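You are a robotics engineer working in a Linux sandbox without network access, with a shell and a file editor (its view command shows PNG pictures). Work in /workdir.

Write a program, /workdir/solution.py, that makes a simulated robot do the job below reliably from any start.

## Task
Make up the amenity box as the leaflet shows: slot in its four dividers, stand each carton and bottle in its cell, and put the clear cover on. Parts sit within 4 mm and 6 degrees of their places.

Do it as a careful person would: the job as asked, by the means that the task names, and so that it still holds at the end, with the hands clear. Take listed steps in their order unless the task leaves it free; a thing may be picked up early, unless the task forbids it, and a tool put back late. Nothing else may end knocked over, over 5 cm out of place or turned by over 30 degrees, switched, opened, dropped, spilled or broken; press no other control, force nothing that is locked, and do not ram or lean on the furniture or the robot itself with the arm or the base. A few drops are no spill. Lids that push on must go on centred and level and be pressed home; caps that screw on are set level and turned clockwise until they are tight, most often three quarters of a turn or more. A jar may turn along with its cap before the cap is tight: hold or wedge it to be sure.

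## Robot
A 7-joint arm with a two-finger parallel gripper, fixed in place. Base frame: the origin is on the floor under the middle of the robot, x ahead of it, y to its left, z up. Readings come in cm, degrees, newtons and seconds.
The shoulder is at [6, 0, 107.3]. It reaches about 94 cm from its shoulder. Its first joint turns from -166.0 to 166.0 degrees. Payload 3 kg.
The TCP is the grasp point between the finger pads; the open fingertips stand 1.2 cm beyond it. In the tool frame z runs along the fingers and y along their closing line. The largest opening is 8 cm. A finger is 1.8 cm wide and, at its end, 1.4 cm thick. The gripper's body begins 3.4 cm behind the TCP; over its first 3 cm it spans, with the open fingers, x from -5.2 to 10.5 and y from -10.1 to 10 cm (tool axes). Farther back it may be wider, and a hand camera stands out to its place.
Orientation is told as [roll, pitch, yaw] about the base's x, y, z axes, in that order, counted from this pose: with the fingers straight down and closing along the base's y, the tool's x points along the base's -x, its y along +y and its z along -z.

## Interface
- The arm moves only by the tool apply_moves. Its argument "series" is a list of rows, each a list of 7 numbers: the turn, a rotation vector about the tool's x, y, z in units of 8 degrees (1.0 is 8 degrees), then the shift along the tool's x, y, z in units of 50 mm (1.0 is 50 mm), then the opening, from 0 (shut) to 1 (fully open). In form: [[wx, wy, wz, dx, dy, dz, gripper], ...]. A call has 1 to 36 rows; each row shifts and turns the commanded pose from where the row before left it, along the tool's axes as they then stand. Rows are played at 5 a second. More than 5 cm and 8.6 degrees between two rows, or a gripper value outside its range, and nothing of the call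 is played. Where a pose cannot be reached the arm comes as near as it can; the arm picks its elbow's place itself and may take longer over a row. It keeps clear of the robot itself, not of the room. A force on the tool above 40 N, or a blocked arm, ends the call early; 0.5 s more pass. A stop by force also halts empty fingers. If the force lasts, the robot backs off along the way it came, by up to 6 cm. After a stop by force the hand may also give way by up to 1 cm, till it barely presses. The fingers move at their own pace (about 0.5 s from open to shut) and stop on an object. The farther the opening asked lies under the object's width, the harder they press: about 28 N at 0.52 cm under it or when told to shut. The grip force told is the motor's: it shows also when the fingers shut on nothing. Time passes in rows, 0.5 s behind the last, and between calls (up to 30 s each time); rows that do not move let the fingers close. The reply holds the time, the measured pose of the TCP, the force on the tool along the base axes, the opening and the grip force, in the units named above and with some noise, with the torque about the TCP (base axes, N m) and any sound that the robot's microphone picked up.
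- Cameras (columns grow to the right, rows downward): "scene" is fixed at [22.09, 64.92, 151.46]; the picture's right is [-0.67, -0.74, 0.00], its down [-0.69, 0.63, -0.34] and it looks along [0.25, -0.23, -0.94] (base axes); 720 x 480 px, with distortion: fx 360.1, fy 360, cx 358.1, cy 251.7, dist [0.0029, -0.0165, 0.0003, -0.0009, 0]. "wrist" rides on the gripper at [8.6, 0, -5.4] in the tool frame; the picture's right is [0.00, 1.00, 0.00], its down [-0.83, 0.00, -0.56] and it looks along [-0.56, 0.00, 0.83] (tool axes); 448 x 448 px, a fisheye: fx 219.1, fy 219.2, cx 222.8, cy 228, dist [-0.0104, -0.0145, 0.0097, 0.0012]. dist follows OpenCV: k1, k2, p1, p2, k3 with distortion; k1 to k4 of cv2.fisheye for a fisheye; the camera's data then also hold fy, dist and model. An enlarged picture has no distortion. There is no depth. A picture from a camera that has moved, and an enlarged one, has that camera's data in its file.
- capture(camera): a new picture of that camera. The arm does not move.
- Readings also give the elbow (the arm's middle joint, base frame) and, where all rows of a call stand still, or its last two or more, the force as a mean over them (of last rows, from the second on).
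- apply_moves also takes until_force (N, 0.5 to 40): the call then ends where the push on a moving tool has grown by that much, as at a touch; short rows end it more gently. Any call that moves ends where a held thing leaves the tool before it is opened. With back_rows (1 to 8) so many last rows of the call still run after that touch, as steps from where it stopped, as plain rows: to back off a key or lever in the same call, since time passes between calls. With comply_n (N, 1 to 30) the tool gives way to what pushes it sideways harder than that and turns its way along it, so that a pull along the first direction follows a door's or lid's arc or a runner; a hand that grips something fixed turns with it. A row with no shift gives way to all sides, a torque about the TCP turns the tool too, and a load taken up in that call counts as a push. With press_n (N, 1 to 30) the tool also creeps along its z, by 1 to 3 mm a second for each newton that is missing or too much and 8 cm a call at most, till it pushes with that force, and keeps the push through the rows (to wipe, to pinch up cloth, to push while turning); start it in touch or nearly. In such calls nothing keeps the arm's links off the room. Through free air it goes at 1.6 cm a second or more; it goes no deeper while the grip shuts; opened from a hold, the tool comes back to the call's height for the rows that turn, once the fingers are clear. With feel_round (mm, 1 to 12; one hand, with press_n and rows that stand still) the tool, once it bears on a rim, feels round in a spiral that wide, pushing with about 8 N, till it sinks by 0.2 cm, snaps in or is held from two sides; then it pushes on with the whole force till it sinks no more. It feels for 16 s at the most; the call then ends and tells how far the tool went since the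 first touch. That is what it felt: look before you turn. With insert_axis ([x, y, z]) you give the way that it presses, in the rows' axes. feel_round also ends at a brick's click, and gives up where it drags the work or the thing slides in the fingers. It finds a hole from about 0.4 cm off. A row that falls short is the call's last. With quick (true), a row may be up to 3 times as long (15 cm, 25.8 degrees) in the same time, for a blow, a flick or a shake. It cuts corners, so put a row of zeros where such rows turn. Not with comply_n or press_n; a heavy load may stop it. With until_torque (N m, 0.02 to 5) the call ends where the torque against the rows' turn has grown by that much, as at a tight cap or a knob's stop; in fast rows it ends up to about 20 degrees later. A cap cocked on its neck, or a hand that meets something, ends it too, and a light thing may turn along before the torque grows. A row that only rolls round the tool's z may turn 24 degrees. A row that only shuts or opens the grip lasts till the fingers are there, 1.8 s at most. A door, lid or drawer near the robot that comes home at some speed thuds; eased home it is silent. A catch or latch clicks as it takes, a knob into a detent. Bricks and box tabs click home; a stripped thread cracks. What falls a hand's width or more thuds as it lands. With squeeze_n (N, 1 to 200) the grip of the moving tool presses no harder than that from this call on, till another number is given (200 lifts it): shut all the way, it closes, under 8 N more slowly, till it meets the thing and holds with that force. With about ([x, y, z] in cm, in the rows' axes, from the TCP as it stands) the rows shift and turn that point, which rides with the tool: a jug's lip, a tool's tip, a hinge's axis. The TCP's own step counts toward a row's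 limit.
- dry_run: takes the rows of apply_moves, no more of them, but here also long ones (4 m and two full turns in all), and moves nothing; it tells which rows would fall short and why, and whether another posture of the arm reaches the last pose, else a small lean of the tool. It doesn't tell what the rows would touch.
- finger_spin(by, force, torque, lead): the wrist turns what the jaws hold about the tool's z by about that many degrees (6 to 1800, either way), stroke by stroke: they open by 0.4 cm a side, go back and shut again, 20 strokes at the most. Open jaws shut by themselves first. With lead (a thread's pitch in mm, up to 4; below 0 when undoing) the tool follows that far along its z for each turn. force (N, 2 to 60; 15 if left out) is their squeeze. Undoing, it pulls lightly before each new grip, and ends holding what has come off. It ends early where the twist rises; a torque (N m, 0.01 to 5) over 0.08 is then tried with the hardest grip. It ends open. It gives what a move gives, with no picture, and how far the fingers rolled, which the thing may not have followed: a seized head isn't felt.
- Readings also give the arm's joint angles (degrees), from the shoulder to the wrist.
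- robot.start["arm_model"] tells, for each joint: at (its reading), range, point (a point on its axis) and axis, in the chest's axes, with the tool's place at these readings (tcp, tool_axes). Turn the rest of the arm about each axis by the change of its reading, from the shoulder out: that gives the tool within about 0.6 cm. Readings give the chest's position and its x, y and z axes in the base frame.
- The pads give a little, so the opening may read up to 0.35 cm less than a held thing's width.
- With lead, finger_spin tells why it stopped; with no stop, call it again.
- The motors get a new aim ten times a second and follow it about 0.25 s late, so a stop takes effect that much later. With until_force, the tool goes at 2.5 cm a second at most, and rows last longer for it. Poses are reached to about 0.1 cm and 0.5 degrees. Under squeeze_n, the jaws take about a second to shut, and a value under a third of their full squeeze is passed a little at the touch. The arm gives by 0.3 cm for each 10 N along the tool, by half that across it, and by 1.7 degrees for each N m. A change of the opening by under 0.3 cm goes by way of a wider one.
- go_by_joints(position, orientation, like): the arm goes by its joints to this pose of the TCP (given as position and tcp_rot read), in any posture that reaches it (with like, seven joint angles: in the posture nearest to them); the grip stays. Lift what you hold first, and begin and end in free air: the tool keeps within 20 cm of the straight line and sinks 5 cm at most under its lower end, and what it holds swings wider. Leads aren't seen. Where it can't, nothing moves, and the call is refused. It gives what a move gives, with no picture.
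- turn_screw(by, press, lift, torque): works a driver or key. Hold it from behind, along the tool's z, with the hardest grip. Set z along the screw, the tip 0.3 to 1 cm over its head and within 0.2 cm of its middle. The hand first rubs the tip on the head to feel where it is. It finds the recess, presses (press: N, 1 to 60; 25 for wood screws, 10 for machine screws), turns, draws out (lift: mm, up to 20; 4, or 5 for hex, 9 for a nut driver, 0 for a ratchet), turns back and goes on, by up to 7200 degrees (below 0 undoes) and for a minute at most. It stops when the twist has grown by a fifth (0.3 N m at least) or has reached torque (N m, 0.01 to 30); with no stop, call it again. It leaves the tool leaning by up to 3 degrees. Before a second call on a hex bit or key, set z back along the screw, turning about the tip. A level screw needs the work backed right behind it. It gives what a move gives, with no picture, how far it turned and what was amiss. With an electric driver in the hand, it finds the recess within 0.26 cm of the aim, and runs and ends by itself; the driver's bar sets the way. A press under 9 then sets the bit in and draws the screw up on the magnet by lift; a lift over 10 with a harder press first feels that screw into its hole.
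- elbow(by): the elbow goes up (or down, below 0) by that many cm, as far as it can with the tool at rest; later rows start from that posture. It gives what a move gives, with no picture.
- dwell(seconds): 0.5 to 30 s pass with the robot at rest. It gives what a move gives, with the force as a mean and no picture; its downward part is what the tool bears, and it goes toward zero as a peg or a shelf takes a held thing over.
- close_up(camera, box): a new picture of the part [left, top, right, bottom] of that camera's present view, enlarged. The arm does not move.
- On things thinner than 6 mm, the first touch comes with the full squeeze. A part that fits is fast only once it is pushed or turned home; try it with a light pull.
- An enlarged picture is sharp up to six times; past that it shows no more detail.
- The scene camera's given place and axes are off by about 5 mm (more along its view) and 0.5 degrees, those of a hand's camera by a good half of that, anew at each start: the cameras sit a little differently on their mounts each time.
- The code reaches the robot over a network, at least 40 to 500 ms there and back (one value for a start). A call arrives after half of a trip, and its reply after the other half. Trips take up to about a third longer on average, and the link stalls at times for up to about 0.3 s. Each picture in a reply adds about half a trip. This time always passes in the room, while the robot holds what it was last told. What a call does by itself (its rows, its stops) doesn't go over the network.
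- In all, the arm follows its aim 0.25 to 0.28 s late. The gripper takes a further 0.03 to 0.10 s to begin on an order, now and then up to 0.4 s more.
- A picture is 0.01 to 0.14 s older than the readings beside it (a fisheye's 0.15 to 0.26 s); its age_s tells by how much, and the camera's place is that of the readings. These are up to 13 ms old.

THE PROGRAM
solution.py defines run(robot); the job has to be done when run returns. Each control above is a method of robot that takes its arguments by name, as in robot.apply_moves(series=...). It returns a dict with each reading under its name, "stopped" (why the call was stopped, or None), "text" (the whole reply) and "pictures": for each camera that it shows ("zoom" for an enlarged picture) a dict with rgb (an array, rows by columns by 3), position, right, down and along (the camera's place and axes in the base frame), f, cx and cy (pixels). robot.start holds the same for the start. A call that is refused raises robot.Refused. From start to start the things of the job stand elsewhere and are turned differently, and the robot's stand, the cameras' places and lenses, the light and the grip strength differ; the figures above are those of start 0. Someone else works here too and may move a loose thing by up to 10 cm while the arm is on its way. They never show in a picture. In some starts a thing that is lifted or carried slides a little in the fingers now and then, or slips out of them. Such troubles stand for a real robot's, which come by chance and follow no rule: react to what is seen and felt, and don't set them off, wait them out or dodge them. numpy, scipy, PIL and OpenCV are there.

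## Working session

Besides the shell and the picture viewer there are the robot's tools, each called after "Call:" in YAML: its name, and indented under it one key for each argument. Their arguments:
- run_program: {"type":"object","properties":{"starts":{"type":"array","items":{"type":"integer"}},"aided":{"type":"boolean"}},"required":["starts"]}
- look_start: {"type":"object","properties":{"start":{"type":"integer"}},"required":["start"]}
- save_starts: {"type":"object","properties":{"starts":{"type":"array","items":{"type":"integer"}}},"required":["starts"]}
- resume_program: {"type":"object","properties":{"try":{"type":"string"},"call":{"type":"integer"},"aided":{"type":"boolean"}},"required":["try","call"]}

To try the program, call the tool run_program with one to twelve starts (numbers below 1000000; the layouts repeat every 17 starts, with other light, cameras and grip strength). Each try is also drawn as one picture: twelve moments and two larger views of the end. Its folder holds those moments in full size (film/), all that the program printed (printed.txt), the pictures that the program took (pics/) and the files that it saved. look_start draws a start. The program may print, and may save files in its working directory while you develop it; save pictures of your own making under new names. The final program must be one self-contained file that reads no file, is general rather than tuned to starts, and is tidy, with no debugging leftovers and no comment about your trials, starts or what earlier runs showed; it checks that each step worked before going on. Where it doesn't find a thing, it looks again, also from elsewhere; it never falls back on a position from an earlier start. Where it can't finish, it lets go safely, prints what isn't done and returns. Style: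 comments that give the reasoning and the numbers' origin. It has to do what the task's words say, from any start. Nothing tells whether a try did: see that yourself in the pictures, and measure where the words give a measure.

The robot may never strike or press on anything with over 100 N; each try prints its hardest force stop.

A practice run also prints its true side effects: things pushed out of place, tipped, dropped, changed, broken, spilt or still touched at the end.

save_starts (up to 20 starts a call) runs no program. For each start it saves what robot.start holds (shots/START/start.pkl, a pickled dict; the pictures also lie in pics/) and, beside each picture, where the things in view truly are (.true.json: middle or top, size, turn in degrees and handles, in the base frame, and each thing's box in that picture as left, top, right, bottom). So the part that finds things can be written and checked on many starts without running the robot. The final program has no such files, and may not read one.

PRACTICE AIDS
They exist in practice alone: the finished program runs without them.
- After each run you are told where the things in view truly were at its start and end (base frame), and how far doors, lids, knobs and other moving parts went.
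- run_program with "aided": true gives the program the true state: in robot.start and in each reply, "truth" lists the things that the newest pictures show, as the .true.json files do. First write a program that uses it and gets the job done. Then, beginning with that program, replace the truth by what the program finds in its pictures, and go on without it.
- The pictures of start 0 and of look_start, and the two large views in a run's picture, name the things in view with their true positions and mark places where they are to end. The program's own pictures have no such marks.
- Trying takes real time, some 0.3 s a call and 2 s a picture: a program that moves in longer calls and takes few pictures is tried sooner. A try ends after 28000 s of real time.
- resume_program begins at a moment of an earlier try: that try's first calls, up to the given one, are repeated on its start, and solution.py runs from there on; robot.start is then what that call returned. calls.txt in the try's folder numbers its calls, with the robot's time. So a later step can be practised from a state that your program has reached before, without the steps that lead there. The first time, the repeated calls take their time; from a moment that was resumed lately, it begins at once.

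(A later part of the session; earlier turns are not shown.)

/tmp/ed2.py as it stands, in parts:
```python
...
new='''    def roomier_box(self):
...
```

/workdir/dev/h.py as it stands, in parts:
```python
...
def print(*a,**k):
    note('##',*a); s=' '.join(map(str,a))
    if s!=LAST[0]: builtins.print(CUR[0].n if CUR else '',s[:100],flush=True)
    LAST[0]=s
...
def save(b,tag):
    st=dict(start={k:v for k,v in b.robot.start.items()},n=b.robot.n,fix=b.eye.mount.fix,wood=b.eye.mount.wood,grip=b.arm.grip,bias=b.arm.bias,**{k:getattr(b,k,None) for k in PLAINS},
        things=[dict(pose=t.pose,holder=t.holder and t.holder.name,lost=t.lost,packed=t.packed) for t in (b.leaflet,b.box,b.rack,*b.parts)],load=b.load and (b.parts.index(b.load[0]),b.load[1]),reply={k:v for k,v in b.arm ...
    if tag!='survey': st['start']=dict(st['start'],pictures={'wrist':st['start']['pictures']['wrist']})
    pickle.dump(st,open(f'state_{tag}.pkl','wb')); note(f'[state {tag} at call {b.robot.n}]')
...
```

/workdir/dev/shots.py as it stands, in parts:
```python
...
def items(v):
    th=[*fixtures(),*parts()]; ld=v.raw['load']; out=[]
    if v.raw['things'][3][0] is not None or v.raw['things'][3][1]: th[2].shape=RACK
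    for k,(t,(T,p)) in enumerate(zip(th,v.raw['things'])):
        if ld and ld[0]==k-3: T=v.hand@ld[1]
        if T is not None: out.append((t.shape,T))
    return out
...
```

Call:
run_program:
  starts: [520,521,522,523,524,525,526]

```text
start 520: the program ran to its end; ended at 518 s after 345 calls; force stops 0; side effects: none; picture: runs/058_start520/film.png
truly, at the start (base frame, cm): amenity box middle [57.3, 53.5, 81.7], turned -33.0 degrees; plain long divider middle [39.7, 69.8, 82.2], turned 43.0 degrees; grooved long divider middle [42.2, 67.2, 82.2], turned 43.0 degrees; short divider middle [40.8, 61.3, 82.2], turned 43.0 degrees; short divider middle [48.1, 68.1, 82.2], turned 43.0 degrees; dental kit carton middle [66.8, 42.1, 82.0], turned 45.0 degrees; dental kit carton middle [70.7, 38.1, 82.0], turned 49.0 degrees; shower cap carton middle [45.3, 46.2, 82.3], turned -57.0 degrees; sewing kit carton middle [73.5, 24.4, 82.3], turned 23.0 degrees; lotion bottle middle [80.3, 21.9, 82.9], turned 45.0 degrees; lotion bottle middle [76.8, 34.9, 82.9], turned -22.0 degrees; clear cover middle [29.5, 75.2, 84.4], turned -149.0 degrees
truly, at the end (base frame, cm): amenity box middle [57.3, 53.5, 81.7], turned -33.0 degrees; plain long divider middle [58.2, 54.9, 82.8], turned -33.0 degrees; grooved long divider middle [56.9, 52.7, 82.8], turned -33.0 degrees; short divider middle [52.9, 53.3, 82.8], turned 56.0 degrees; short divider middle [58.6, 49.8, 82.8], turned 56.0 degrees; dental kit carton middle [58.8, 56.1, 83.2], turned 147.0 degrees; dental kit carton middle [57.6, 53.9, 83.2], turned 147.0 degrees; shower cap carton middle [50.4, 55.0, 83.5], turned -33.0 degrees; sewing kit carton middle [55.8, 51.5, 83.5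], turned 147.0 degrees; lotion bottle middle [60.0, 48.6, 84.1], turned 103.0 degrees; lotion bottle middle [62.7, 47.0, 84.1], turned 6.0 degrees; clear cover middle [57.4, 53.5, 85.6], turned 147.0 degrees; divider rack middle [42.1, 67.3, 80.8], turned -47.0 degrees; leaflet middle [72.8, 64.6, 94.3], turned -46.0 degrees
truly, parts that move: top amenity cupboard drawer slides from 0 (shut) to 308 (open) mm: 0 at the start, 0 to 0 on the way, 0 at the end; left amenity cupboard door turns from 0 (shut) to 108 (open) degrees: 0 at the start, 0 to 0 on the way, 0 at the end; middle amenity cupboard drawer slides from 0 (shut) to 308 (open) mm: 0 at the start, 0 to 0 on the way, 0 at the end
The box is made up.

start 521: the program ran to its end; ended at 536 s after 362 calls; force stops 0; side effects: none; picture: runs/058_start521/film.png
truly, at the start (base frame, cm): amenity box middle [48.6, 50.4, 81.7], turned -152.0 degrees; plain long divider middle [34.9, 65.4, 82.2], turned 50.0 degrees; grooved long divider middle [37.7, 63.1, 82.2], turned 50.0 degrees; short divider middle [37.0, 57.1, 82.2], turned 50.0 degrees; short divider middle [43.4, 64.8, 82.2], turned 50.0 degrees; dental kit carton middle [79.4, 41.9, 82.0], turned -135.0 degrees; dental kit carton middle [63.0, 34.0, 82.0], turned 61.0 degrees; shower cap carton middle [68.5, 26.4, 82.3], turned 68.0 degrees; sewing kit carton middle [86.8, 21.7, 82.3], turned -50.0 degrees; lotion bottle middle [56.5, 40.0, 82.9], turned 118.0 degrees; lotion bottle middle [80.5, 17.8, 82.9], turned -108.0 degrees; clear cover middle [26.5, 72.3, 84.4], turned 49.0 degrees
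truly, at the end (base frame, cm): amenity box middle [48.7, 50.2, 81.7], turned -152.0 degrees; plain long divider middle [49.4, 48.7, 82.8], turned 28.0 degrees; grooved long divider middle [48.3, 50.9, 82.8], turned -152.0 degrees; short divider middle [50.7, 54.2, 82.8], turned 119.0 degrees; short divider middle [44.8, 50.9, 82.8], turned 118.0 degrees; dental kit carton middle [50.0, 47.7, 83.2], turned -152.0 degrees; dental kit carton middle [48.9, 49.8, 83.2], turned 28.0 degrees; shower cap carton middle [53.4, 55.7, 83.5], turned 30.0 degrees; sewing kit carton middle [47.8, 52.5, 83.5], turned 28.0 degrees; lotion bottle middle [43.3, 49.9, 84.1], turned 87.0 degrees; lotion bottle middle [40.2, 48.4, 84.1], turned -94.0 degrees; clear cover middle [48.7, 50.2, 85.6], turned 29.0 degrees; divider rack middle [37.6, 63.1, 80.8], turned -39.0 degrees; leaflet middle [65.3, 63.9, 94.3], turned -45.0 degrees
truly, parts that move: top amenity cupboard drawer slides from 0 (shut) to 308 (open) mm: 0 at the start, 0 to 0 on the way, 0 at the end; left amenity cupboard door turns from 0 (shut) to 108 (open) degrees: 0 at the start, 0 to 0 on the way, 0 at the end
Setback: the hand touched something on its way to the sewing kit
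The box is made up.

start 522: the program ran to its end; ended at 640 s after 412 calls; force stops 0; side effects: none; picture: runs/058_start522/film.png
truly, at the start (base frame, cm): amenity box middle [48.2, -43.3, 81.7], turned 76.0 degrees; plain long divider middle [66.2, -27.5, 82.2], turned -44.0 degrees; grooved long divider middle [63.7, -30.1, 82.2], turned -44.0 degrees; short divider middle [57.8, -29.1, 82.2], turned -44.0 degrees; short divider middle [65.0, -36.0, 82.2], turned -44.0 degrees; dental kit carton middle [38.5, -56.2, 82.0], turned -45.0 degrees; dental kit carton middle [32.4, -84.2, 82.0], turned -128.0 degrees; shower cap carton middle [16.9, -72.5, 82.3], turned -41.0 degrees; sewing kit carton middle [34.9, -64.5, 82.3], turned -84.0 degrees; lotion bottle middle [29.1, -75.0, 82.9], turned 67.0 degrees; lotion bottle middle [20.6, -57.9, 82.9], turned 84.0 degrees; clear cover middle [75.7, -24.4, 84.4], turned -47.0 degrees
truly, at the end (base frame, cm): amenity box middle [48.1, -43.3, 81.7], turned 76.0 degrees; plain long divider middle [46.5, -42.9, 82.8], turned 76.0 degrees; grooved long divider middle [48.9, -43.6, 82.8], turned 76.0 degrees; short divider middle [51.2, -41.0, 82.8], turned -13.0 degrees; dental kit carton middle [45.3, -42.7, 83.2], turned 76.0 degrees; dental kit carton middle [47.6, -43.1, 83.2], turned 76.0 degrees; shower cap carton middle [48.8, -50.5, 83.5], turned 76.0 degrees; sewing kit carton middle [50.4, -44.3, 83.5], turned 76.0 degrees; lotion bottle middle [52.2, -36.1, 84.1], turned 128.0 degrees; lotion bottle middle [51.5, -39.4, 84.1], turned 161.0 degrees; clear cover middle [48.2, -43.3, 85.6], turned -104.0 degrees; divider rack middle [63.6, -30.2, 80.8], turned -133.0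 degrees; leaflet middle [63.9, -58.2, 94.3], turned -135.0 degrees
truly, parts that move: top amenity cupboard drawer slides from 0 (shut) to 308 (open) mm: 0 at the start, 0 to 0 on the way, 0 at the end; left amenity cupboard door turns from 0 (shut) to 108 (open) degrees: 0 at the start, 0 to 0 on the way, 0 at the end; middle amenity cupboard drawer slides from 0 (shut) to 308 (open) mm: 0 at the start, 0 to 0 on the way, 0 at the end
The box is made up.

start 523: the program ran to its end; ended at 575 s after 367 calls; force stops 0; side effects: none; picture: runs/058_start523/film.png
truly, at the start (base frame, cm): amenity box middle [41.5, 48.2, 81.7], turned -43.0 degrees; plain long divider middle [23.0, 60.7, 82.2], turned 45.0 degrees; grooved long divider middle [25.6, 58.1, 82.2], turned 45.0 degrees; short divider middle [24.5, 52.2, 82.2], turned 45.0 degrees; short divider middle [31.5, 59.3, 82.2], turned 45.0 degrees; dental kit carton middle [53.5, 28.8, 82.0], turned 135.0 degrees; dental kit carton middle [79.1, 24.6, 82.0], turned 38.0 degrees; shower cap carton middle [32.2, 41.6, 82.3], turned 116.0 degrees; sewing kit carton middle [63.0, 40.3, 82.3], turned 43.0 degrees; lotion bottle middle [49.4, 24.2, 82.9], turned 89.0 degrees; lotion bottle middle [42.1, 30.6, 82.9], turned 109.0 degrees; clear cover middle [19.0, 72.3, 84.4], turned -132.0 degrees
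truly, at the end (base frame, cm): amenity box middle [41.2, 47.9, 81.7], turned -43.0 degrees; plain long divider middle [42.4, 49.2, 82.8], turned 137.0 degrees; grooved long divider middle [40.7, 47.3, 82.8], turned -43.0 degrees; short divider middle [36.9, 48.6, 82.8], turned 46.0 degrees; short divider middle [41.8, 44.0, 82.8], turned 46.0 degrees; dental kit carton middle [43.3, 50.1, 83.2], turned 137.0 degrees; dental kit carton middle [41.5, 48.3, 83.2], turned 137.0 degrees; shower cap carton middle [34.7, 50.6, 83.5], turned 137.0 degrees; sewing kit carton middle [39.3, 46.3, 83.5], turned 137.0 degrees; lotion bottle middle [45.5, 40.5, 84.1], turned 106.0 degrees; lotion bottle middle [43.1, 42.7, 84.1], turned 126.0 degrees; clear cover middle [41.2, 47.9, 85.6], turned 137.0 degrees; leaflet middle [51.2, 64.4, 94.3], turned -42.0 degrees; divider rack middle [25.3, 58.4, 80.8], turned -45.0 degrees
truly, parts that move: top amenity cupboard drawer slides from 0 (shut) to 308 (open) mm: 0 at the start, 0 to 0 on the way, 0 at the end; left amenity cupboard door turns from 0 (shut) to 108 (open) degrees: 0 at the start, 0 to 0 on the way, 0 at the end
Setback: the cover is no longer where it was
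The box is made up.

start 524: the program ran to its end; ended at 551 s after 362 calls; force stops 0; side effects: none; picture: runs/058_start524/film.png
truly, at the start (base frame, cm): amenity box middle [42.3, 55.7, 81.7], turned 58.0 degrees; plain long divider middle [27.5, 71.3, 82.2], turned 32.0 degrees; grooved long divider middle [29.5, 68.2, 82.2], turned 32.0 degrees; short divider middle [27.0, 62.7, 82.2], turned 32.0 degrees; short divider middle [35.5, 68.0, 82.2], turned 32.0 degrees; dental kit carton middle [53.2, 49.8, 82.0], turned 40.0 degrees; dental kit carton middle [58.2, 46.6, 82.0], turned 46.0 degrees; shower cap carton middle [69.6, 24.8, 82.3], turned -102.0 degrees; sewing kit carton middle [64.5, 40.6, 82.3], turned -142.0 degrees; lotion bottle middle [58.9, 31.9, 82.9], turned -79.0 degrees; lotion bottle middle [72.9, 43.5, 82.9], turned -175.0 degrees; clear cover middle [19.4, 84.6, 84.4], turned 46.0 degrees; divider rack middle [29.4, 68.3, 80.8], turned -58.0 degrees; leaflet middle [53.0, 76.0, 94.3], turned -45.0 degrees
truly, at the end (base frame, cm): amenity box middle [42.3, 55.7, 81.7], turned 58.0 degrees; plain long divider middle [40.9, 56.6, 82.8], turned 58.0 degrees; grooved long divider middle [43.0, 55.3, 82.8], turned 58.0 degrees; short divider middle [42.5, 51.3, 82.8], turned 149.0 degrees; short divider middle [46.0, 57.0, 82.8], turned 148.0 degrees; dental kit carton middle [39.8, 57.4, 83.2], turned 58.0 degrees; dental kit carton middle [42.0, 56.0, 83.2], turned 58.0 degrees; shower cap carton middle [40.8, 48.7, 83.5], turned -122.0 degrees; sewing kit carton middle [44.3, 54.1, 83.5], turned -122.0 degrees; lotion bottle middle [47.0, 58.3, 84.1], turned -66.0 degrees; lotion bottle middle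 [48.7, 61.2, 84.1], turned -161.0 degrees; clear cover middle [42.3, 55.7, 85.6], turned 57.0 degrees; divider rack middle [29.4, 68.3, 80.8], turned -58.0 degrees; leaflet middle [53.0, 76.0, 94.3], turned -45.0 degrees
truly, parts that move: top amenity cupboard drawer slides from 0 (shut) to 308 (open) mm: 0 at the start, 0 to 0 on the way, 0 at the end; left amenity cupboard door turns from 0 (shut) to 108 (open) degrees: 0 at the start, 0 to 0 on the way, 0 at the end; middle amenity cupboard drawer slides from 0 (shut) to 308 (open) mm: 0 at the start, 0 to 0 on the way, 0 at the end
The box is made up.

start 525: the program ran to its end; ended at 549 s after 356 calls; force stops 0; side effects: none; picture: runs/058_start525/film.png
truly, at the start (base frame, cm): amenity box middle [38.6, 52.4, 81.7], turned -41.0 degrees; plain long divider middle [24.7, 70.0, 82.2], turned 45.0 degrees; grooved long divider middle [27.3, 67.4, 82.2], turned 45.0 degrees; short divider middle [26.2, 61.5, 82.2], turned 45.0 degrees; short divider middle [33.2, 68.6, 82.2], turned 45.0 degrees; dental kit carton middle [52.7, 43.3, 82.0], turned 47.0 degrees; dental kit carton middle [65.5, 24.5, 82.0], turned -135.0 degrees; shower cap carton middle [68.0, 16.6, 82.3], turned -105.0 degrees; sewing kit carton middle [73.9, 36.6, 82.3], turned -78.0 degrees; lotion bottle middle [64.4, 46.2, 82.9], turned 111.0 degrees; lotion bottle middle [35.7, 41.4, 82.9], turned 163.0 degrees; clear cover middle [15.0, 74.8, 84.4], turned 42.0 degrees; divider rack middle [27.2, 67.5, 80.8], turned -45.0 degrees
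truly, at the end (base frame, cm): amenity box middle [38.7, 52.5, 81.7], turned -41.0 degrees; plain long divider middle [39.9, 53.8, 82.8], turned -41.0 degrees; grooved long divider middle [38.1, 51.8, 82.8], turned -40.0 degrees; short divider middle [34.3, 52.9, 82.8], turned 49.0 degrees; short divider middle [39.4, 48.6, 82.8], turned 49.0 degrees; dental kit carton middle [40.6, 54.9, 83.2], turned 139.0 degrees; dental kit carton middle [38.9, 52.8, 83.2], turned -41.0 degrees; shower cap carton middle [32.0, 54.9, 83.5], turned -41.0 degrees; sewing kit carton middle [36.8, 50.7, 83.5], turned -40.0 degrees; lotion bottle middle [43.3, 45.4, 84.1], turned 116.0 degrees; lotion bottle middle [40.8, 47.5, 84.1], turned 168.0 degrees; clear cover middle [38.8, 52.6, 85.6], turned -40.0 degrees; divider rack middle [27.3, 67.4, 80.8], turned -45.0 degrees; leaflet middle [52.4, 70.1, 94.3], turned -44.0 degrees
truly, parts that move: top amenity cupboard drawer slides from 0 (shut) to 308 (open) mm: 0 at the start, 0 to 0 on the way, 0 at the end; left amenity cupboard door turns from 0 (shut) to 108 (open) degrees: 0 at the start, 0 to 0 on the way, 0 at the end
The box is made up.

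start 526: the program ran to its end; ended at 528 s after 343 calls; force stops 0; side effects: none; picture: runs/058_start526/film.png
truly, at the start (base frame, cm): amenity box middle [44.7, 59.2, 81.7], turned 135.0 degrees; plain long divider middle [23.1, 74.8, 82.2], turned 39.0 degrees; grooved long divider middle [25.4, 71.9, 82.2], turned 39.0 degrees; short divider middle [23.6, 66.2, 82.2], turned 39.0 degrees; short divider middle [31.4, 72.4, 82.2], turned 39.0 degrees; dental kit carton middle [37.7, 49.3, 82.0], turned 118.0 degrees; dental kit carton middle [55.6, 44.9, 82.0], turned 34.0 degrees; shower cap carton middle [72.8, 54.0, 82.3], turned 99.0 degrees; sewing kit carton middle [59.3, 34.0, 82.3], turned -3.0 degrees; lotion bottle middle [70.7, 39.4, 82.9], turned 90.0 degrees; lotion bottle middle [67.6, 31.2, 82.9], turned -180.0 degrees; clear cover middle [15.8, 82.2, 84.4], turned 49.0 degrees
truly, at the end (base frame, cm): amenity box middle [44.7, 59.2, 81.7], turned 135.0 degrees; plain long divider middle [43.4, 57.9, 82.8], turned 135.0 degrees; grooved long divider middle [45.3, 59.8, 82.8], turned 135.0 degrees; short divider middle [49.0, 58.3, 82.8], turned 46.0 degrees; short divider middle [44.3, 63.0, 82.8], turned 46.0 degrees; dental kit carton middle [42.5, 57.0, 83.2], turned 135.0 degrees; dental kit carton middle [44.3, 58.9, 83.2], turned 135.0 degrees; shower cap carton middle [51.1, 56.1, 83.5], turned 135.0 degrees; sewing kit carton middle [46.6, 60.7, 83.5], turned 135.0 degrees; lotion bottle middle [43.2, 64.2, 84.1], turned 121.0 degrees; lotion bottle middle [40.6, 66.5, 84.1], turned -150.0 degrees; clear cover middle [44.8, 59.1, 85.6], turned -45.0 degrees; divider rack middle [25.5, 71.9, 80.8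], turned -52.0 degrees; leaflet middle [54.7, 74.5, 94.3], turned -45.0 degrees
truly, parts that move: top amenity cupboard drawer slides from 0 (shut) to 308 (open) mm: 0 at the start, 0 to 0 on the way, 0 at the end; left amenity cupboard door turns from 0 (shut) to 108 (open) degrees: 0 at the start, 0 to 0 on the way, 0 at the end; middle amenity cupboard drawer slides from 0 (shut) to 308 (open) mm: 0 at the start, 0 to 0 on the way, 0 at the end
The box is made up.
```

```bash
cd /workdir && cat > dev/chk.py <<'EOF'
# true end poses (x y z yaw) against the places; stdin lines: start | box | plain | grooved | shorts | blue | green | pink | orange | bottles | cover
import sys, numpy as np
row=(-4-0.92)/2
want=dict(plain=[(0,1.73,2.8,0)],grooved=[(0,-0.87,2.8,0)],short=[(-3.65,row,2.8,90),(3.05,row,2.8,90)],blue=[(0,2.965,3.2,0)],green=[(0,0.505,3.2,0)],
 pink=[(-6.725,row,3.5,0)],orange=[(-0.3,row,3.5,0)],bottle=[(4.8,row,4.15,None),(8.125,row,4.15,None)],cover=[(0,0,5.6,0)])
for line in sys.stdin:
    s,*e=line.split('|'); e=[np.array(x.split(),float).reshape(-1,4) for x in e]
    bx,by,_,yaw=e[0][0]; c,n=np.cos(np.radians(yaw)),np.sin(np.radians(yaw)); out=[]
    for (name,ws),got in zip(want.items(),e[1:]):
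        for x,y,z,a in got:
            p=np.array([c*(x-bx)+n*(y-by),-n*(x-bx)+c*(y-by),z-80])
            i=int(np.argmin([np.linalg.norm(p-w[:3]) for w in ws])); w=ws[i]; per=360 if name=='grooved' else 180
            out.append((10*np.linalg.norm(p-w[:3]),0 if w[3] is None else abs((a-yaw-w[3]+per/2)%per-per/2),name+str(i)))
    m=max(out); print(s,len({o[2] for o in out}),'places; worst %.1f mm (%s), %d deg'%(m[0],m[2],max(o[1] for o in out)))
EOF
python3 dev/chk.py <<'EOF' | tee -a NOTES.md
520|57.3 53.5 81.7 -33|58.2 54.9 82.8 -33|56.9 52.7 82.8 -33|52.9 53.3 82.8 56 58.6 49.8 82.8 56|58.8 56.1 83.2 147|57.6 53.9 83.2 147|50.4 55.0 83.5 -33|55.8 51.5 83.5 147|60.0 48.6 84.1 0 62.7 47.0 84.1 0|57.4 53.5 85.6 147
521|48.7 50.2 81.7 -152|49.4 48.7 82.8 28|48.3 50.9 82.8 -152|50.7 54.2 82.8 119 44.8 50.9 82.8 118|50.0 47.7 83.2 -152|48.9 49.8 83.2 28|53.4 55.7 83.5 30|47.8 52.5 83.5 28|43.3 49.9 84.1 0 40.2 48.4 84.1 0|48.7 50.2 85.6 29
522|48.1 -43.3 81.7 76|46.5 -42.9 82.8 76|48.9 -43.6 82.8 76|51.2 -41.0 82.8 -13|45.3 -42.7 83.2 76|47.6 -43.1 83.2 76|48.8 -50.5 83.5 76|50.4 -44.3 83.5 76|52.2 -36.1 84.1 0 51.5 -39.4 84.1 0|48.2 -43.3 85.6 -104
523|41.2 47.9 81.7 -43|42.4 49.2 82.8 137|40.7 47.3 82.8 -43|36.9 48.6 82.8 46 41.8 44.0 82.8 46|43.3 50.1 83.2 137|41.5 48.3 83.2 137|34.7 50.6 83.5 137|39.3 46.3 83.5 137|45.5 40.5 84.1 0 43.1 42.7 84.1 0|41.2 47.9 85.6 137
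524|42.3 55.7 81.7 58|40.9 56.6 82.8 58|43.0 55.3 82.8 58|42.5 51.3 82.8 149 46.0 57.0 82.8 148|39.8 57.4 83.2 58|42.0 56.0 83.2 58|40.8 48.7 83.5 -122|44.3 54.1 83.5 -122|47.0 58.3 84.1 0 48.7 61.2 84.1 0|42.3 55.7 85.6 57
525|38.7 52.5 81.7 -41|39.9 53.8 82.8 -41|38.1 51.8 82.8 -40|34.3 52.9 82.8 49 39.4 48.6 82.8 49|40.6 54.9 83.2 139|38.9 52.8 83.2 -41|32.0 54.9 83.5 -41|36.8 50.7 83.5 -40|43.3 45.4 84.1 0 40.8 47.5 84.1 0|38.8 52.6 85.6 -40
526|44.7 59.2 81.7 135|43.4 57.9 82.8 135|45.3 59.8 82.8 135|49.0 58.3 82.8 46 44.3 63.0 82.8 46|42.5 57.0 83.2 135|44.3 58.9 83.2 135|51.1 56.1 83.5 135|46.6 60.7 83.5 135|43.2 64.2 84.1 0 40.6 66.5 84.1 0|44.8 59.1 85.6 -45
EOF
python3 - <<'EOF'
import glob
from PIL import Image, ImageDraw
fs=sorted(glob.glob('/workdir/runs/058_start522/pics/*.png'))
W=Image.new('RGB',(1200,600))
for i,f in enumerate(fs[66:74]):
    im=Image.open(f).convert('RGB'); im.thumbnail((300,300)); ImageDraw.Draw(im).text((3,3),f.split('/')[-1],fill='yellow'); W.paste(im,(300*(i%4),300*(i//4)))
W.save('/tmp/div_522.png')
EOF
```

```text
520 11 places; worst 2.3 mm (bottle0), 1 deg
521 11 places; worst 2.4 mm (bottle1), 2 deg
522 10 places; worst 2.7 mm (bottle1), 1 deg
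523 11 places; worst 1.5 mm (bottle0), 1 deg
524 11 places; worst 1.9 mm (bottle0), 1 deg
525 11 places; worst 1.7 mm (blue0), 1 deg
526 11 places; worst 2.1 mm (bottle1), 1 deg
```

View /tmp/div_522.png

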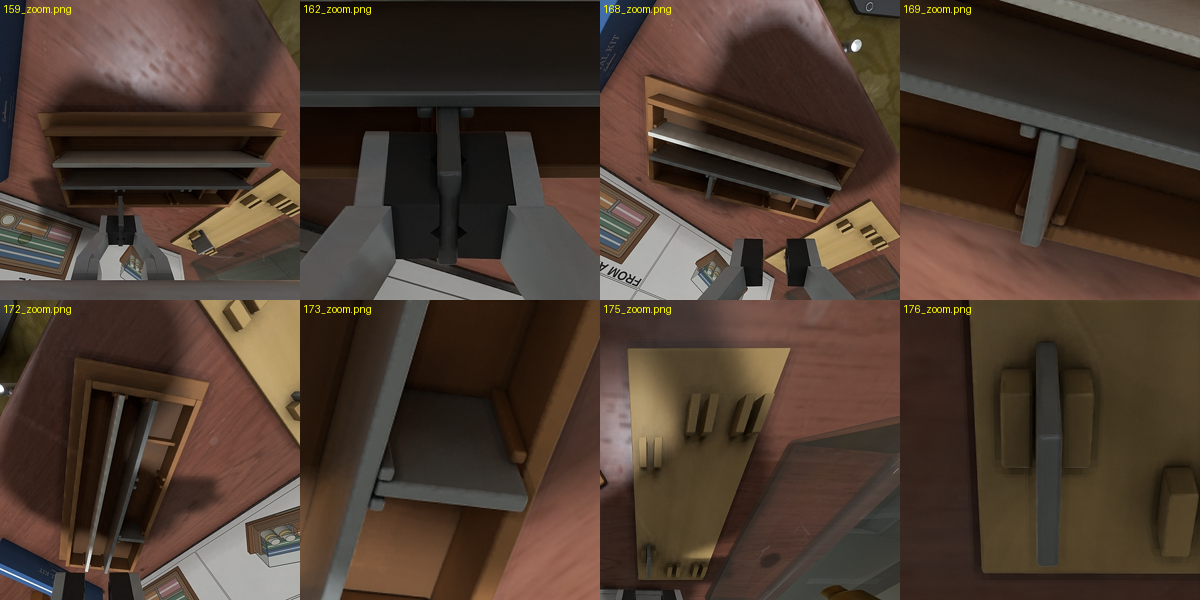

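Call:
run_program:
  starts: [527,528,529,530,531,532,533,534,535,536]

```text
start 527: the program ran to its end; ended at 600 s after 355 calls; force stops 0; side effects: none; picture: runs/059_start527/film.png
truly, at the start (base frame, cm): amenity box middle [53.2, 53.0, 81.7], turned -43.0 degrees; plain long divider middle [34.6, 66.4, 82.2], turned 46.0 degrees; grooved long divider middle [37.2, 63.9, 82.2], turned 46.0 degrees; short divider middle [36.2, 58.0, 82.2], turned 46.0 degrees; short divider middle [43.1, 65.1, 82.2], turned 46.0 degrees; dental kit carton middle [60.5, 35.9, 82.0], turned -144.0 degrees; dental kit carton middle [44.1, 46.0, 82.0], turned -36.0 degrees; shower cap carton middle [62.6, 24.4, 82.3], turned -132.0 degrees; sewing kit carton middle [76.3, 22.6, 82.3], turned -163.0 degrees; lotion bottle middle [79.7, 14.8, 82.9], turned -46.0 degrees; lotion bottle middle [70.8, 14.5, 82.9], turned -97.0 degrees; clear cover middle [29.8, 73.7, 84.4], turned 46.0 degrees
truly, at the end (base frame, cm): amenity box middle [51.8, 51.5, 81.7], turned -43.0 degrees; plain long divider middle [53.0, 52.8, 82.8], turned 137.0 degrees; grooved long divider middle [51.2, 50.9, 82.8], turned -43.0 degrees; short divider middle [47.4, 52.2, 82.8], turned 47.0 degrees; short divider middle [52.4, 47.6, 82.8], turned 47.0 degrees; dental kit carton middle [53.8, 53.7, 83.2], turned -43.0 degrees; dental kit carton middle [52.0, 51.9, 83.2], turned -43.0 degrees; shower cap carton middle [45.3, 54.2, 83.5], turned -43.0 degrees; sewing kit carton middle [49.9, 49.8, 83.5], turned -43.0 degrees; lotion bottle middle [56.1, 44.2, 84.1], turned -13.0 degrees; lotion bottle middle [53.6, 46.3, 84.1], turned -51.0 degrees; clear cover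 middle [51.8, 51.6, 85.6], turned -43.0 degrees; divider rack middle [37.1, 64.0, 80.8], turned -44.0 degrees; leaflet middle [66.7, 63.4, 94.3], turned -45.0 degrees
truly, parts that move: top amenity cupboard drawer slides from 0 (shut) to 308 (open) mm: 0 at the start, 0 to 0 on the way, 0 at the end; left amenity cupboard door turns from 0 (shut) to 108 (open) degrees: 0 at the start, 0 to 0 on the way, 0 at the end
The box is made up.

start 528: the program ran to its end; ended at 601 s after 388 calls; force stops 0; side effects: none; picture: runs/059_start528/film.png
truly, at the start (base frame, cm): amenity box middle [50.1, 48.5, 81.7], turned -32.0 degrees; plain long divider middle [34.3, 65.2, 82.2], turned 47.0 degrees; grooved long divider middle [37.0, 62.8, 82.2], turned 47.0 degrees; short divider middle [36.1, 56.8, 82.2], turned 47.0 degrees; short divider middle [42.8, 64.2, 82.2], turned 47.0 degrees; dental kit carton middle [89.4, 36.5, 82.0], turned -43.0 degrees; dental kit carton middle [66.2, 32.5, 82.0], turned 50.0 degrees; shower cap carton middle [87.9, 28.5, 82.3], turned -171.0 degrees; sewing kit carton middle [73.8, 30.9, 82.3], turned 27.0 degrees; lotion bottle middle [76.2, 21.8, 82.9], turned -40.0 degrees; lotion bottle middle [74.8, 13.7, 82.9], turned -19.0 degrees; clear cover middle [25.8, 70.9, 84.4], turned 42.0 degrees
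truly, at the end (base frame, cm): amenity box middle [50.1, 48.4, 81.7], turned -32.0 degrees; plain long divider middle [51.1, 49.9, 82.8], turned -32.0 degrees; grooved long divider middle [49.7, 47.6, 82.8], turned -32.0 degrees; short divider middle [45.7, 48.2, 82.8], turned 57.0 degrees; short divider middle [51.4, 44.6, 82.8], turned 58.0 degrees; dental kit carton middle [51.6, 50.9, 83.2], turned -32.0 degrees; dental kit carton middle [50.5, 48.8, 83.2], turned 148.0 degrees; shower cap carton middle [43.1, 49.8, 83.5], turned -32.0 degrees; sewing kit carton middle [48.6, 46.3, 83.5], turned 148.0 degrees; lotion bottle middle [55.6, 42.0, 84.1], turned 3.0 degrees; lotion bottle middle [52.8, 43.6, 84.1], turned 39.0 degrees; clear cover middle [50.1, 48.3, 85.6], turned -32.0 degrees; divider rack middle [37.1, 62.6, 80.8], turned -42.0 degrees; leaflet middle [66.0, 64.3, 94.3], turned -46.0 degrees
truly, parts that move: top amenity cupboard drawer slides from 0 (shut) to 308 (open) mm: 0 at the start, 0 to 0 on the way, 0 at the end; left amenity cupboard door turns from 0 (shut) to 108 (open) degrees: 0 at the start, 0 to 0 on the way, 0 at the end; middle amenity cupboard drawer slides from 0 (shut) to 308 (open) mm: 0 at the start, 0 to 0 on the way, 0 at the end
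Setback: the left short divider slipped out of the fingers
The box is made up.

start 529: the program ran to its end; ended at 522 s after 356 calls; force stops 0; side effects: none; picture: runs/059_start529/film.png
truly, at the start (base frame, cm): amenity box middle [58.3, 54.7, 81.7], turned -46.0 degrees; plain long divider middle [40.4, 68.1, 82.2], turned 44.0 degrees; grooved long divider middle [43.0, 65.5, 82.2], turned 44.0 degrees; short divider middle [41.7, 59.6, 82.2], turned 44.0 degrees; short divider middle [48.9, 66.6, 82.2], turned 44.0 degrees; dental kit carton middle [53.1, 39.5, 82.0], turned 129.0 degrees; dental kit carton middle [60.7, 39.3, 82.0], turned -45.0 degrees; shower cap carton middle [74.9, 24.2, 82.3], turned 138.0 degrees; sewing kit carton middle [82.3, 17.4, 82.3], turned -148.0 degrees; lotion bottle middle [67.1, 26.7, 82.9], turned -114.0 degrees; lotion bottle middle [66.9, 40.7, 82.9], turned -114.0 degrees; clear cover middle [30.2, 75.4, 84.4], turned 46.0 degrees; divider rack middle [42.9, 65.6, 80.8], turned -46.0 degrees
truly, at the end (base frame, cm): amenity box middle [56.6, 53.1, 81.7], turned -41.0 degrees; plain long divider middle [57.7, 54.3, 82.8], turned 139.0 degrees; grooved long divider middle [56.0, 52.4, 82.8], turned -41.0 degrees; short divider middle [52.2, 53.5, 82.8], turned 50.0 degrees; short divider middle [57.3, 49.2, 82.8], turned 48.0 degrees; dental kit carton middle [58.4, 55.3, 83.2], turned 139.0 degrees; dental kit carton middle [56.9, 53.5, 83.2], turned -41.0 degrees; shower cap carton middle [50.0, 55.5, 83.5], turned 139.0 degrees; sewing kit carton middle [54.7, 51.4, 83.5], turned -41.0 degrees; lotion bottle middle [61.3, 45.9, 84.1], turned -94.0 degrees; lotion bottle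 middle [58.6, 48.0, 84.1], turned -80.0 degrees; clear cover middle [56.6, 53.2, 85.6], turned -41.0 degrees; divider rack middle [42.9, 65.6, 80.8], turned -45.0 degrees; leaflet middle [67.0, 69.1, 94.3], turned -45.0 degrees
truly, parts that move: top amenity cupboard drawer slides from 0 (shut) to 308 (open) mm: 0 at the start, 0 to 0 on the way, 0 at the end; left amenity cupboard door turns from 0 (shut) to 108 (open) degrees: 0 at the start, 0 to 0 on the way, 0 at the end
The box is made up.

start 530: the program ran to its end; ended at 551 s after 345 calls; force stops 0; side effects: none; picture: runs/059_start530/film.png
truly, at the start (base frame, cm): amenity box middle [43.4, 56.6, 81.7], turned 166.0 degrees; plain long divider middle [28.3, 73.5, 82.2], turned 45.0 degrees; grooved long divider middle [30.9, 71.0, 82.2], turned 45.0 degrees; short divider middle [29.7, 65.1, 82.2], turned 45.0 degrees; short divider middle [36.8, 72.1, 82.2], turned 45.0 degrees; dental kit carton middle [56.8, 43.1, 82.0], turned 36.0 degrees; dental kit carton middle [59.5, 26.3, 82.0], turned 137.0 degrees; shower cap carton middle [73.5, 22.5, 82.3], turned 66.0 degrees; sewing kit carton middle [74.6, 46.1, 82.3], turned -59.0 degrees; lotion bottle middle [80.4, 27.8, 82.9], turned -36.0 degrees; lotion bottle middle [61.8, 31.0, 82.9], turned -106.0 degrees; clear cover middle [21.5, 79.4, 84.4], turned 43.0 degrees; divider rack middle [30.8, 71.1, 80.8], turned -45.0 degrees
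truly, at the end (base frame, cm): amenity box middle [43.4, 56.6, 81.7], turned 166.0 degrees; plain long divider middle [43.0, 54.8, 82.8], turned 166.0 degrees; grooved long divider middle [43.6, 57.4, 82.8], turned 166.0 degrees; short divider middle [41.1, 59.7, 82.8], turned 75.0 degrees; dental kit carton middle [42.6, 53.7, 83.2], turned 166.0 degrees; dental kit carton middle [43.2, 56.1, 83.2], turned 165.0 degrees; shower cap carton middle [50.6, 57.2, 83.5], turned 166.0 degrees; sewing kit carton middle [44.4, 58.8, 83.5], turned -15.0 degrees; lotion bottle middle [36.1, 60.9, 84.1], turned 24.0 degrees; lotion bottle middle [39.4, 60.1, 84.1], turned -46.0 degrees; clear cover middle [43.4, 56.5, 85.6], turned -14.0 degrees; divider rack middle [30.7, 71.1, 80.8], turned -45.0 degrees; leaflet middle [57.0, 73.6, 94.3], turned -44.0 degrees
truly, parts that move: top amenity cupboard drawer slides from 0 (shut) to 308 (open) mm: 0 at the start, 0 to 0 on the way, 0 at the end; left amenity cupboard door turns from 0 (shut) to 108 (open) degrees: 0 at the start, 0 to 0 on the way, 0 at the end
The box is made up.

start 531: the program ran to its end; ended at 682 s after 425 calls; force stops 0; side effects: none; picture: runs/059_start531/film.png
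truly, at the start (base frame, cm): amenity box middle [53.2, 56.5, 81.7], turned -44.0 degrees; plain long divider middle [34.8, 71.8, 82.2], turned 41.0 degrees; grooved long divider middle [37.2, 69.0, 82.2], turned 41.0 degrees; short divider middle [35.7, 63.2, 82.2], turned 41.0 degrees; short divider middle [43.2, 69.8, 82.2], turned 41.0 degrees; dental kit carton middle [63.3, 45.6, 82.0], turned 45.0 degrees; dental kit carton middle [63.9, 37.4, 82.0], turned 34.0 degrees; shower cap carton middle [74.1, 31.1, 82.3], turned -7.0 degrees; sewing kit carton middle [79.9, 41.2, 82.3], turned -133.0 degrees; lotion bottle middle [63.8, 26.1, 82.9], turned 97.0 degrees; lotion bottle middle [85.0, 38.8, 82.9], turned 157.0 degrees; clear cover middle [35.4, 85.7, 84.4], turned 42.0 degrees
truly, at the end (base frame, cm): amenity box middle [53.2, 56.5, 81.7], turned -44.0 degrees; plain long divider middle [54.4, 57.8, 82.8], turned 136.0 degrees; grooved long divider middle [52.7, 55.9, 82.8], turned -44.0 degrees; short divider middle [48.9, 57.2, 82.8], turned 45.0 degrees; short divider middle [53.8, 52.6, 82.8], turned 45.0 degrees; dental kit carton middle [55.3, 58.6, 83.2], turned 136.0 degrees; dental kit carton middle [53.6, 56.9, 83.2], turned 136.0 degrees; shower cap carton middle [46.7, 59.4, 83.5], turned 135.0 degrees; sewing kit carton middle [51.3, 55.0, 83.5], turned -45.0 degrees; lotion bottle middle [57.3, 49.2, 84.1], turned 113.0 degrees; lotion bottle middle [55.0, 51.3, 84.1], turned 42.0 degrees; clear cover middle [53.1, 56.6, 85.6], turned -44.0 degrees; divider rack middle [37.1, 69.1, 80.8], turned -49.0 degrees; leaflet middle [64.8, 72.3, 94.3], turned -45.0 degrees
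truly, parts that move: top amenity cupboard drawer slides from 0 (shut) to 308 (open) mm: 0 at the start, 0 to 0 on the way, 0 at the end; left amenity cupboard door turns from 0 (shut) to 108 (open) degrees: 0 at the start, 0 to 0 on the way, 0 at the end; middle amenity cupboard drawer slides from 0 (shut) to 308 (open) mm: 0 at the start, 0 to 0 on the way, 0 at the end
Setback: the left bottle slipped out of the fingers
Setback: the cover slipped out of the fingers
The box is made up.

start 532: the program ran to its end; ended at 550 s after 363 calls; force stops 0; side effects: none; picture: runs/059_start532/film.png
truly, at the start (base frame, cm): amenity box middle [44.3, 54.4, 81.7], turned -45.0 degrees; plain long divider middle [23.5, 67.9, 82.2], turned 51.0 degrees; grooved long divider middle [26.3, 65.6, 82.2], turned 51.0 degrees; short divider middle [25.7, 59.6, 82.2], turned 51.0 degrees; short divider middle [32.0, 67.4, 82.2], turned 51.0 degrees; dental kit carton middle [43.4, 36.6, 82.0], turned -20.0 degrees; dental kit carton middle [62.3, 24.6, 82.0], turned 140.0 degrees; shower cap carton middle [33.0, 45.9, 82.3], turned -178.0 degrees; sewing kit carton middle [61.3, 16.9, 82.3], turned -20.0 degrees; lotion bottle middle [60.0, 46.9, 82.9], turned 58.0 degrees; lotion bottle middle [73.3, 25.5, 82.9], turned -90.0 degrees; clear cover middle [20.4, 78.4, 84.4], turned 43.0 degrees
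truly, at the end (base frame, cm): amenity box middle [42.7, 52.6, 81.7], turned -45.0 degrees; plain long divider middle [43.9, 53.9, 82.8], turned 135.0 degrees; grooved long divider middle [42.1, 52.0, 82.8], turned -45.0 degrees; short divider middle [38.4, 53.4, 82.8], turned 45.0 degrees; short divider middle [43.1, 48.6, 82.8], turned 45.0 degrees; dental kit carton middle [44.7, 54.8, 83.2], turned -44.0 degrees; dental kit carton middle [43.0, 53.1, 83.2], turned 135.0 degrees; shower cap carton middle [36.2, 55.5, 83.5], turned 135.0 degrees; sewing kit carton middle [40.8, 51.0, 83.5], turned 135.0 degrees; lotion bottle middle [44.2, 47.4, 84.1], turned 88.0 degrees; lotion bottle middle [46.6, 45.0, 84.1], turned -60.0 degrees; clear cover middle [42.6, 52.5, 85.6], turned -45.0 degrees; leaflet middle [54.9, 67.5, 94.3], turned -43.0 degrees; divider rack middle [26.2, 65.7, 80.8], turned -39.0 degrees
truly, parts that move: top amenity cupboard drawer slides from 0 (shut) to 308 (open) mm: 0 at the start, 0 to 0 on the way, 0 at the end; left amenity cupboard door turns from 0 (shut) to 108 (open) degrees: 0 at the start, 0 to 0 on the way, 0 at the end; middle amenity cupboard drawer slides from 0 (shut) to 308 (open) mm: 0 at the start, 0 to 0 on the way, 0 at the end
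The box is made up.

start 533: the program ran to its end; ended at 568 s after 378 calls; force stops 0; side effects: none; picture: runs/059_start533/film.png
truly, at the start (base frame, cm): amenity box middle [51.9, 54.9, 81.7], turned -124.0 degrees; plain long divider middle [37.9, 69.9, 82.2], turned 43.0 degrees; grooved long divider middle [40.4, 67.2, 82.2], turned 43.0 degrees; short divider middle [39.0, 61.4, 82.2], turned 43.0 degrees; short divider middle [46.3, 68.2, 82.2], turned 43.0 degrees; dental kit carton middle [60.4, 40.7, 82.0], turned -99.0 degrees; dental kit carton middle [78.3, 44.6, 82.0], turned -45.0 degrees; shower cap carton middle [75.4, 33.6, 82.3], turned -167.0 degrees; sewing kit carton middle [78.3, 26.5, 82.3], turned -115.0 degrees; lotion bottle middle [65.6, 27.3, 82.9], turned -157.0 degrees; lotion bottle middle [68.6, 35.9, 82.9], turned -32.0 degrees; clear cover middle [25.8, 78.7, 84.4], turned 39.0 degrees
truly, at the end (base frame, cm): amenity box middle [51.8, 54.8, 81.7], turned -124.0 degrees; plain long divider middle [53.3, 53.7, 82.8], turned 56.0 degrees; grooved long divider middle [51.1, 55.2, 82.8], turned -124.0 degrees; short divider middle [51.9, 59.1, 82.8], turned 146.0 degrees; short divider middle [48.1, 53.5, 82.8], turned 146.0 degrees; dental kit carton middle [54.3, 53.2, 83.2], turned -124.0 degrees; dental kit carton middle [52.3, 54.3, 83.2], turned -124.0 degrees; shower cap carton middle [53.5, 61.7, 83.5], turned -124.0 degrees; sewing kit carton middle [49.9, 56.4, 83.5], turned -125.0 degrees; lotion bottle middle [45.2, 49.2, 84.1], turned -130.0 degrees; lotion bottle middle [47.1, 52.0, 84.1], turned -21.0 degrees; clear cover middle [52.0, 54.8, 85.6], turned 56.0 degrees; divider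 rack middle [40.3, 67.3, 80.8], turned -46.0 degrees
truly, parts that move: top amenity cupboard drawer slides from 0 (shut) to 308 (open) mm: 0 at the start, 0 to 0 on the way, 0 at the end; left amenity cupboard door turns from 0 (shut) to 108 (open) degrees: 0 at the start, 0 to 0 on the way, 0 at the end; middle amenity cupboard drawer slides from 0 (shut) to 308 (open) mm: 0 at the start, 0 to 0 on the way, 0 at the end
The box is made up.

start 534: the program ran to its end; ended at 699 s after 398 calls; force stops 0; side effects: none; picture: runs/059_start534/film.png
truly, at the start (base frame, cm): amenity box middle [37.2, 57.3, 81.7], turned -42.0 degrees; plain long divider middle [21.2, 73.5, 82.2], turned 45.0 degrees; grooved long divider middle [23.8, 71.0, 82.2], turned 45.0 degrees; short divider middle [22.6, 65.1, 82.2], turned 45.0 degrees; short divider middle [29.7, 72.1, 82.2], turned 45.0 degrees; dental kit carton middle [45.0, 42.6, 82.0], turned 42.0 degrees; dental kit carton middle [74.9, 33.2, 82.0], turned -107.0 degrees; shower cap carton middle [50.6, 26.6, 82.3], turned 147.0 degrees; sewing kit carton middle [58.0, 28.6, 82.3], turned 59.0 degrees; lotion bottle middle [61.2, 23.0, 82.9], turned 63.0 degrees; lotion bottle middle [68.7, 46.2, 82.9], turned 121.0 degrees; clear cover middle [13.3, 79.3, 84.4], turned 44.0 degrees
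truly, at the end (base frame, cm): amenity box middle [37.3, 57.4, 81.7], turned -42.0 degrees; plain long divider middle [38.4, 58.6, 82.8], turned -42.0 degrees; grooved long divider middle [36.8, 56.7, 82.8], turned -42.0 degrees; short divider middle [33.0, 58.0, 82.8], turned 49.0 degrees; short divider middle [37.9, 53.4, 82.8], turned 47.0 degrees; dental kit carton middle [39.2, 59.5, 83.2], turned 139.0 degrees; dental kit carton middle [37.6, 57.8, 83.2], turned -42.0 degrees; shower cap carton middle [30.6, 59.9, 83.5], turned 138.0 degrees; sewing kit carton middle [35.5, 55.7, 83.5], turned 138.0 degrees; lotion bottle middle [39.3, 52.2, 84.1], turned 97.0 degrees; lotion bottle middle [41.8, 50.2, 84.1], turned 106.0 degrees; clear cover middle [37.4, 57.2, 85.6], turned -41.0 degrees; leaflet middle [50.7, 71.5, 94.3], turned -47.0 degrees; divider rack middle [23.7, 71.1, 80.8], turned -45.0 degrees
truly, parts that move: top amenity cupboard drawer slides from 0 (shut) to 308 (open) mm: 0 at the start, 0 to 0 on the way, 0 at the end; left amenity cupboard door turns from 0 (shut) to 108 (open) degrees: 0 at the start, 0 to 0 on the way, 0 at the end
Setback: the right bottle slipped out of the fingers
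The box is made up.

start 535: the program ran to its end; ended at 614 s after 378 calls; force stops 0; side effects: none; picture: runs/059_start535/film.png
truly, at the start (base frame, cm): amenity box middle [48.3, 55.4, 81.7], turned -48.0 degrees; plain long divider middle [31.8, 70.0, 82.2], turned 45.0 degrees; grooved long divider middle [34.4, 67.4, 82.2], turned 45.0 degrees; short divider middle [33.2, 61.5, 82.2], turned 45.0 degrees; short divider middle [40.3, 68.6, 82.2], turned 45.0 degrees; dental kit carton middle [38.9, 47.6, 82.0], turned 134.0 degrees; dental kit carton middle [67.0, 42.7, 82.0], turned 63.0 degrees; shower cap carton middle [59.9, 26.7, 82.3], turned 153.0 degrees; sewing kit carton middle [81.5, 37.8, 82.3], turned -54.0 degrees; lotion bottle middle [72.8, 25.7, 82.9], turned -42.0 degrees; lotion bottle middle [53.3, 34.5, 82.9], turned -104.0 degrees; clear cover middle [22.7, 73.7, 84.4], turned 46.0 degrees
truly, at the end (base frame, cm): amenity box middle [47.4, 54.5, 81.7], turned -48.0 degrees; plain long divider middle [48.7, 55.6, 82.8], turned -48.0 degrees; grooved long divider middle [46.8, 53.9, 82.8], turned -48.0 degrees; short divider middle [43.2, 55.5, 82.8], turned 42.0 degrees; short divider middle [47.7, 50.5, 82.8], turned 42.0 degrees; dental kit carton middle [49.7, 56.4, 83.2], turned 132.0 degrees; dental kit carton middle [47.8, 54.8, 83.2], turned 132.0 degrees; shower cap carton middle [41.2, 57.7, 83.5], turned 132.0 degrees; sewing kit carton middle [45.6, 53.0, 83.5], turned -48.0 degrees; lotion bottle middle [48.8, 49.2, 84.1], turned 0.0 degrees; lotion bottle middle [51.1, 46.8, 84.1], turned -91.0 degrees; clear cover middle [47.5, 54.5, 85.6], turned -48.0 degrees; divider rack middle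 [34.3, 67.6, 80.8], turned -45.0 degrees; leaflet middle [56.0, 73.4, 94.3], turned -45.0 degrees
truly, parts that move: top amenity cupboard drawer slides from 0 (shut) to 308 (open) mm: 0 at the start, 0 to 0 on the way, 0 at the end; left amenity cupboard door turns from 0 (shut) to 108 (open) degrees: 0 at the start, 0 to 0 on the way, 0 at the end
The box is made up.

start 536: the program ran to its end; ended at 562 s after 363 calls; force stops 0; side effects: none; picture: runs/059_start536/film.png
truly, at the start (base frame, cm): amenity box middle [39.4, 67.0, 81.7], turned -49.0 degrees; plain long divider middle [21.2, 80.6, 82.2], turned 45.0 degrees; grooved long divider middle [23.8, 78.0, 82.2], turned 45.0 degrees; short divider middle [22.6, 72.1, 82.2], turned 45.0 degrees; short divider middle [29.7, 79.2, 82.2], turned 45.0 degrees; dental kit carton middle [48.1, 52.4, 82.0], turned 45.0 degrees; dental kit carton middle [61.3, 30.8, 82.0], turned -34.0 degrees; shower cap carton middle [59.2, 53.3, 82.3], turned -159.0 degrees; sewing kit carton middle [37.6, 50.1, 82.3], turned -140.0 degrees; lotion bottle middle [65.0, 48.1, 82.9], turned 70.0 degrees; lotion bottle middle [48.4, 44.1, 82.9], turned -83.0 degrees; clear cover middle [12.9, 85.5, 84.4], turned 53.0 degrees
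truly, at the end (base frame, cm): amenity box middle [37.7, 65.7, 81.7], turned -49.0 degrees; plain long divider middle [39.0, 66.8, 82.8], turned 131.0 degrees; grooved long divider middle [37.1, 65.1, 82.8], turned -49.0 degrees; short divider middle [33.5, 66.8, 82.8], turned 41.0 degrees; short divider middle [38.0, 61.8, 82.8], turned 41.0 degrees; dental kit carton middle [40.0, 67.5, 83.2], turned 131.0 degrees; dental kit carton middle [38.2, 66.0, 83.2], turned -49.0 degrees; shower cap carton middle [31.6, 69.0, 83.5], turned -49.0 degrees; sewing kit carton middle [35.8, 64.2, 83.5], turned -49.0 degrees; lotion bottle middle [41.2, 57.9, 84.1], turned 81.0 degrees; lotion bottle middle [39.1, 60.3, 84.1], turned -72.0 degrees; clear cover middle [37.7, 65.8, 85.6], turned -49.0 degrees; divider rack middle [23.7, 78.2, 80.8], turned -45.0 degrees; leaflet middle [50.5, 80.2, 94.3], turned -44.0 degrees
truly, parts that move: top amenity cupboard drawer slides from 0 (shut) to 308 (open) mm: 0 at the start, 0 to 0 on the way, 0 at the end; left amenity cupboard door turns from 0 (shut) to 108 (open) degrees: 0 at the start, 0 to 0 on the way, 0 at the end
The box is made up.
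```

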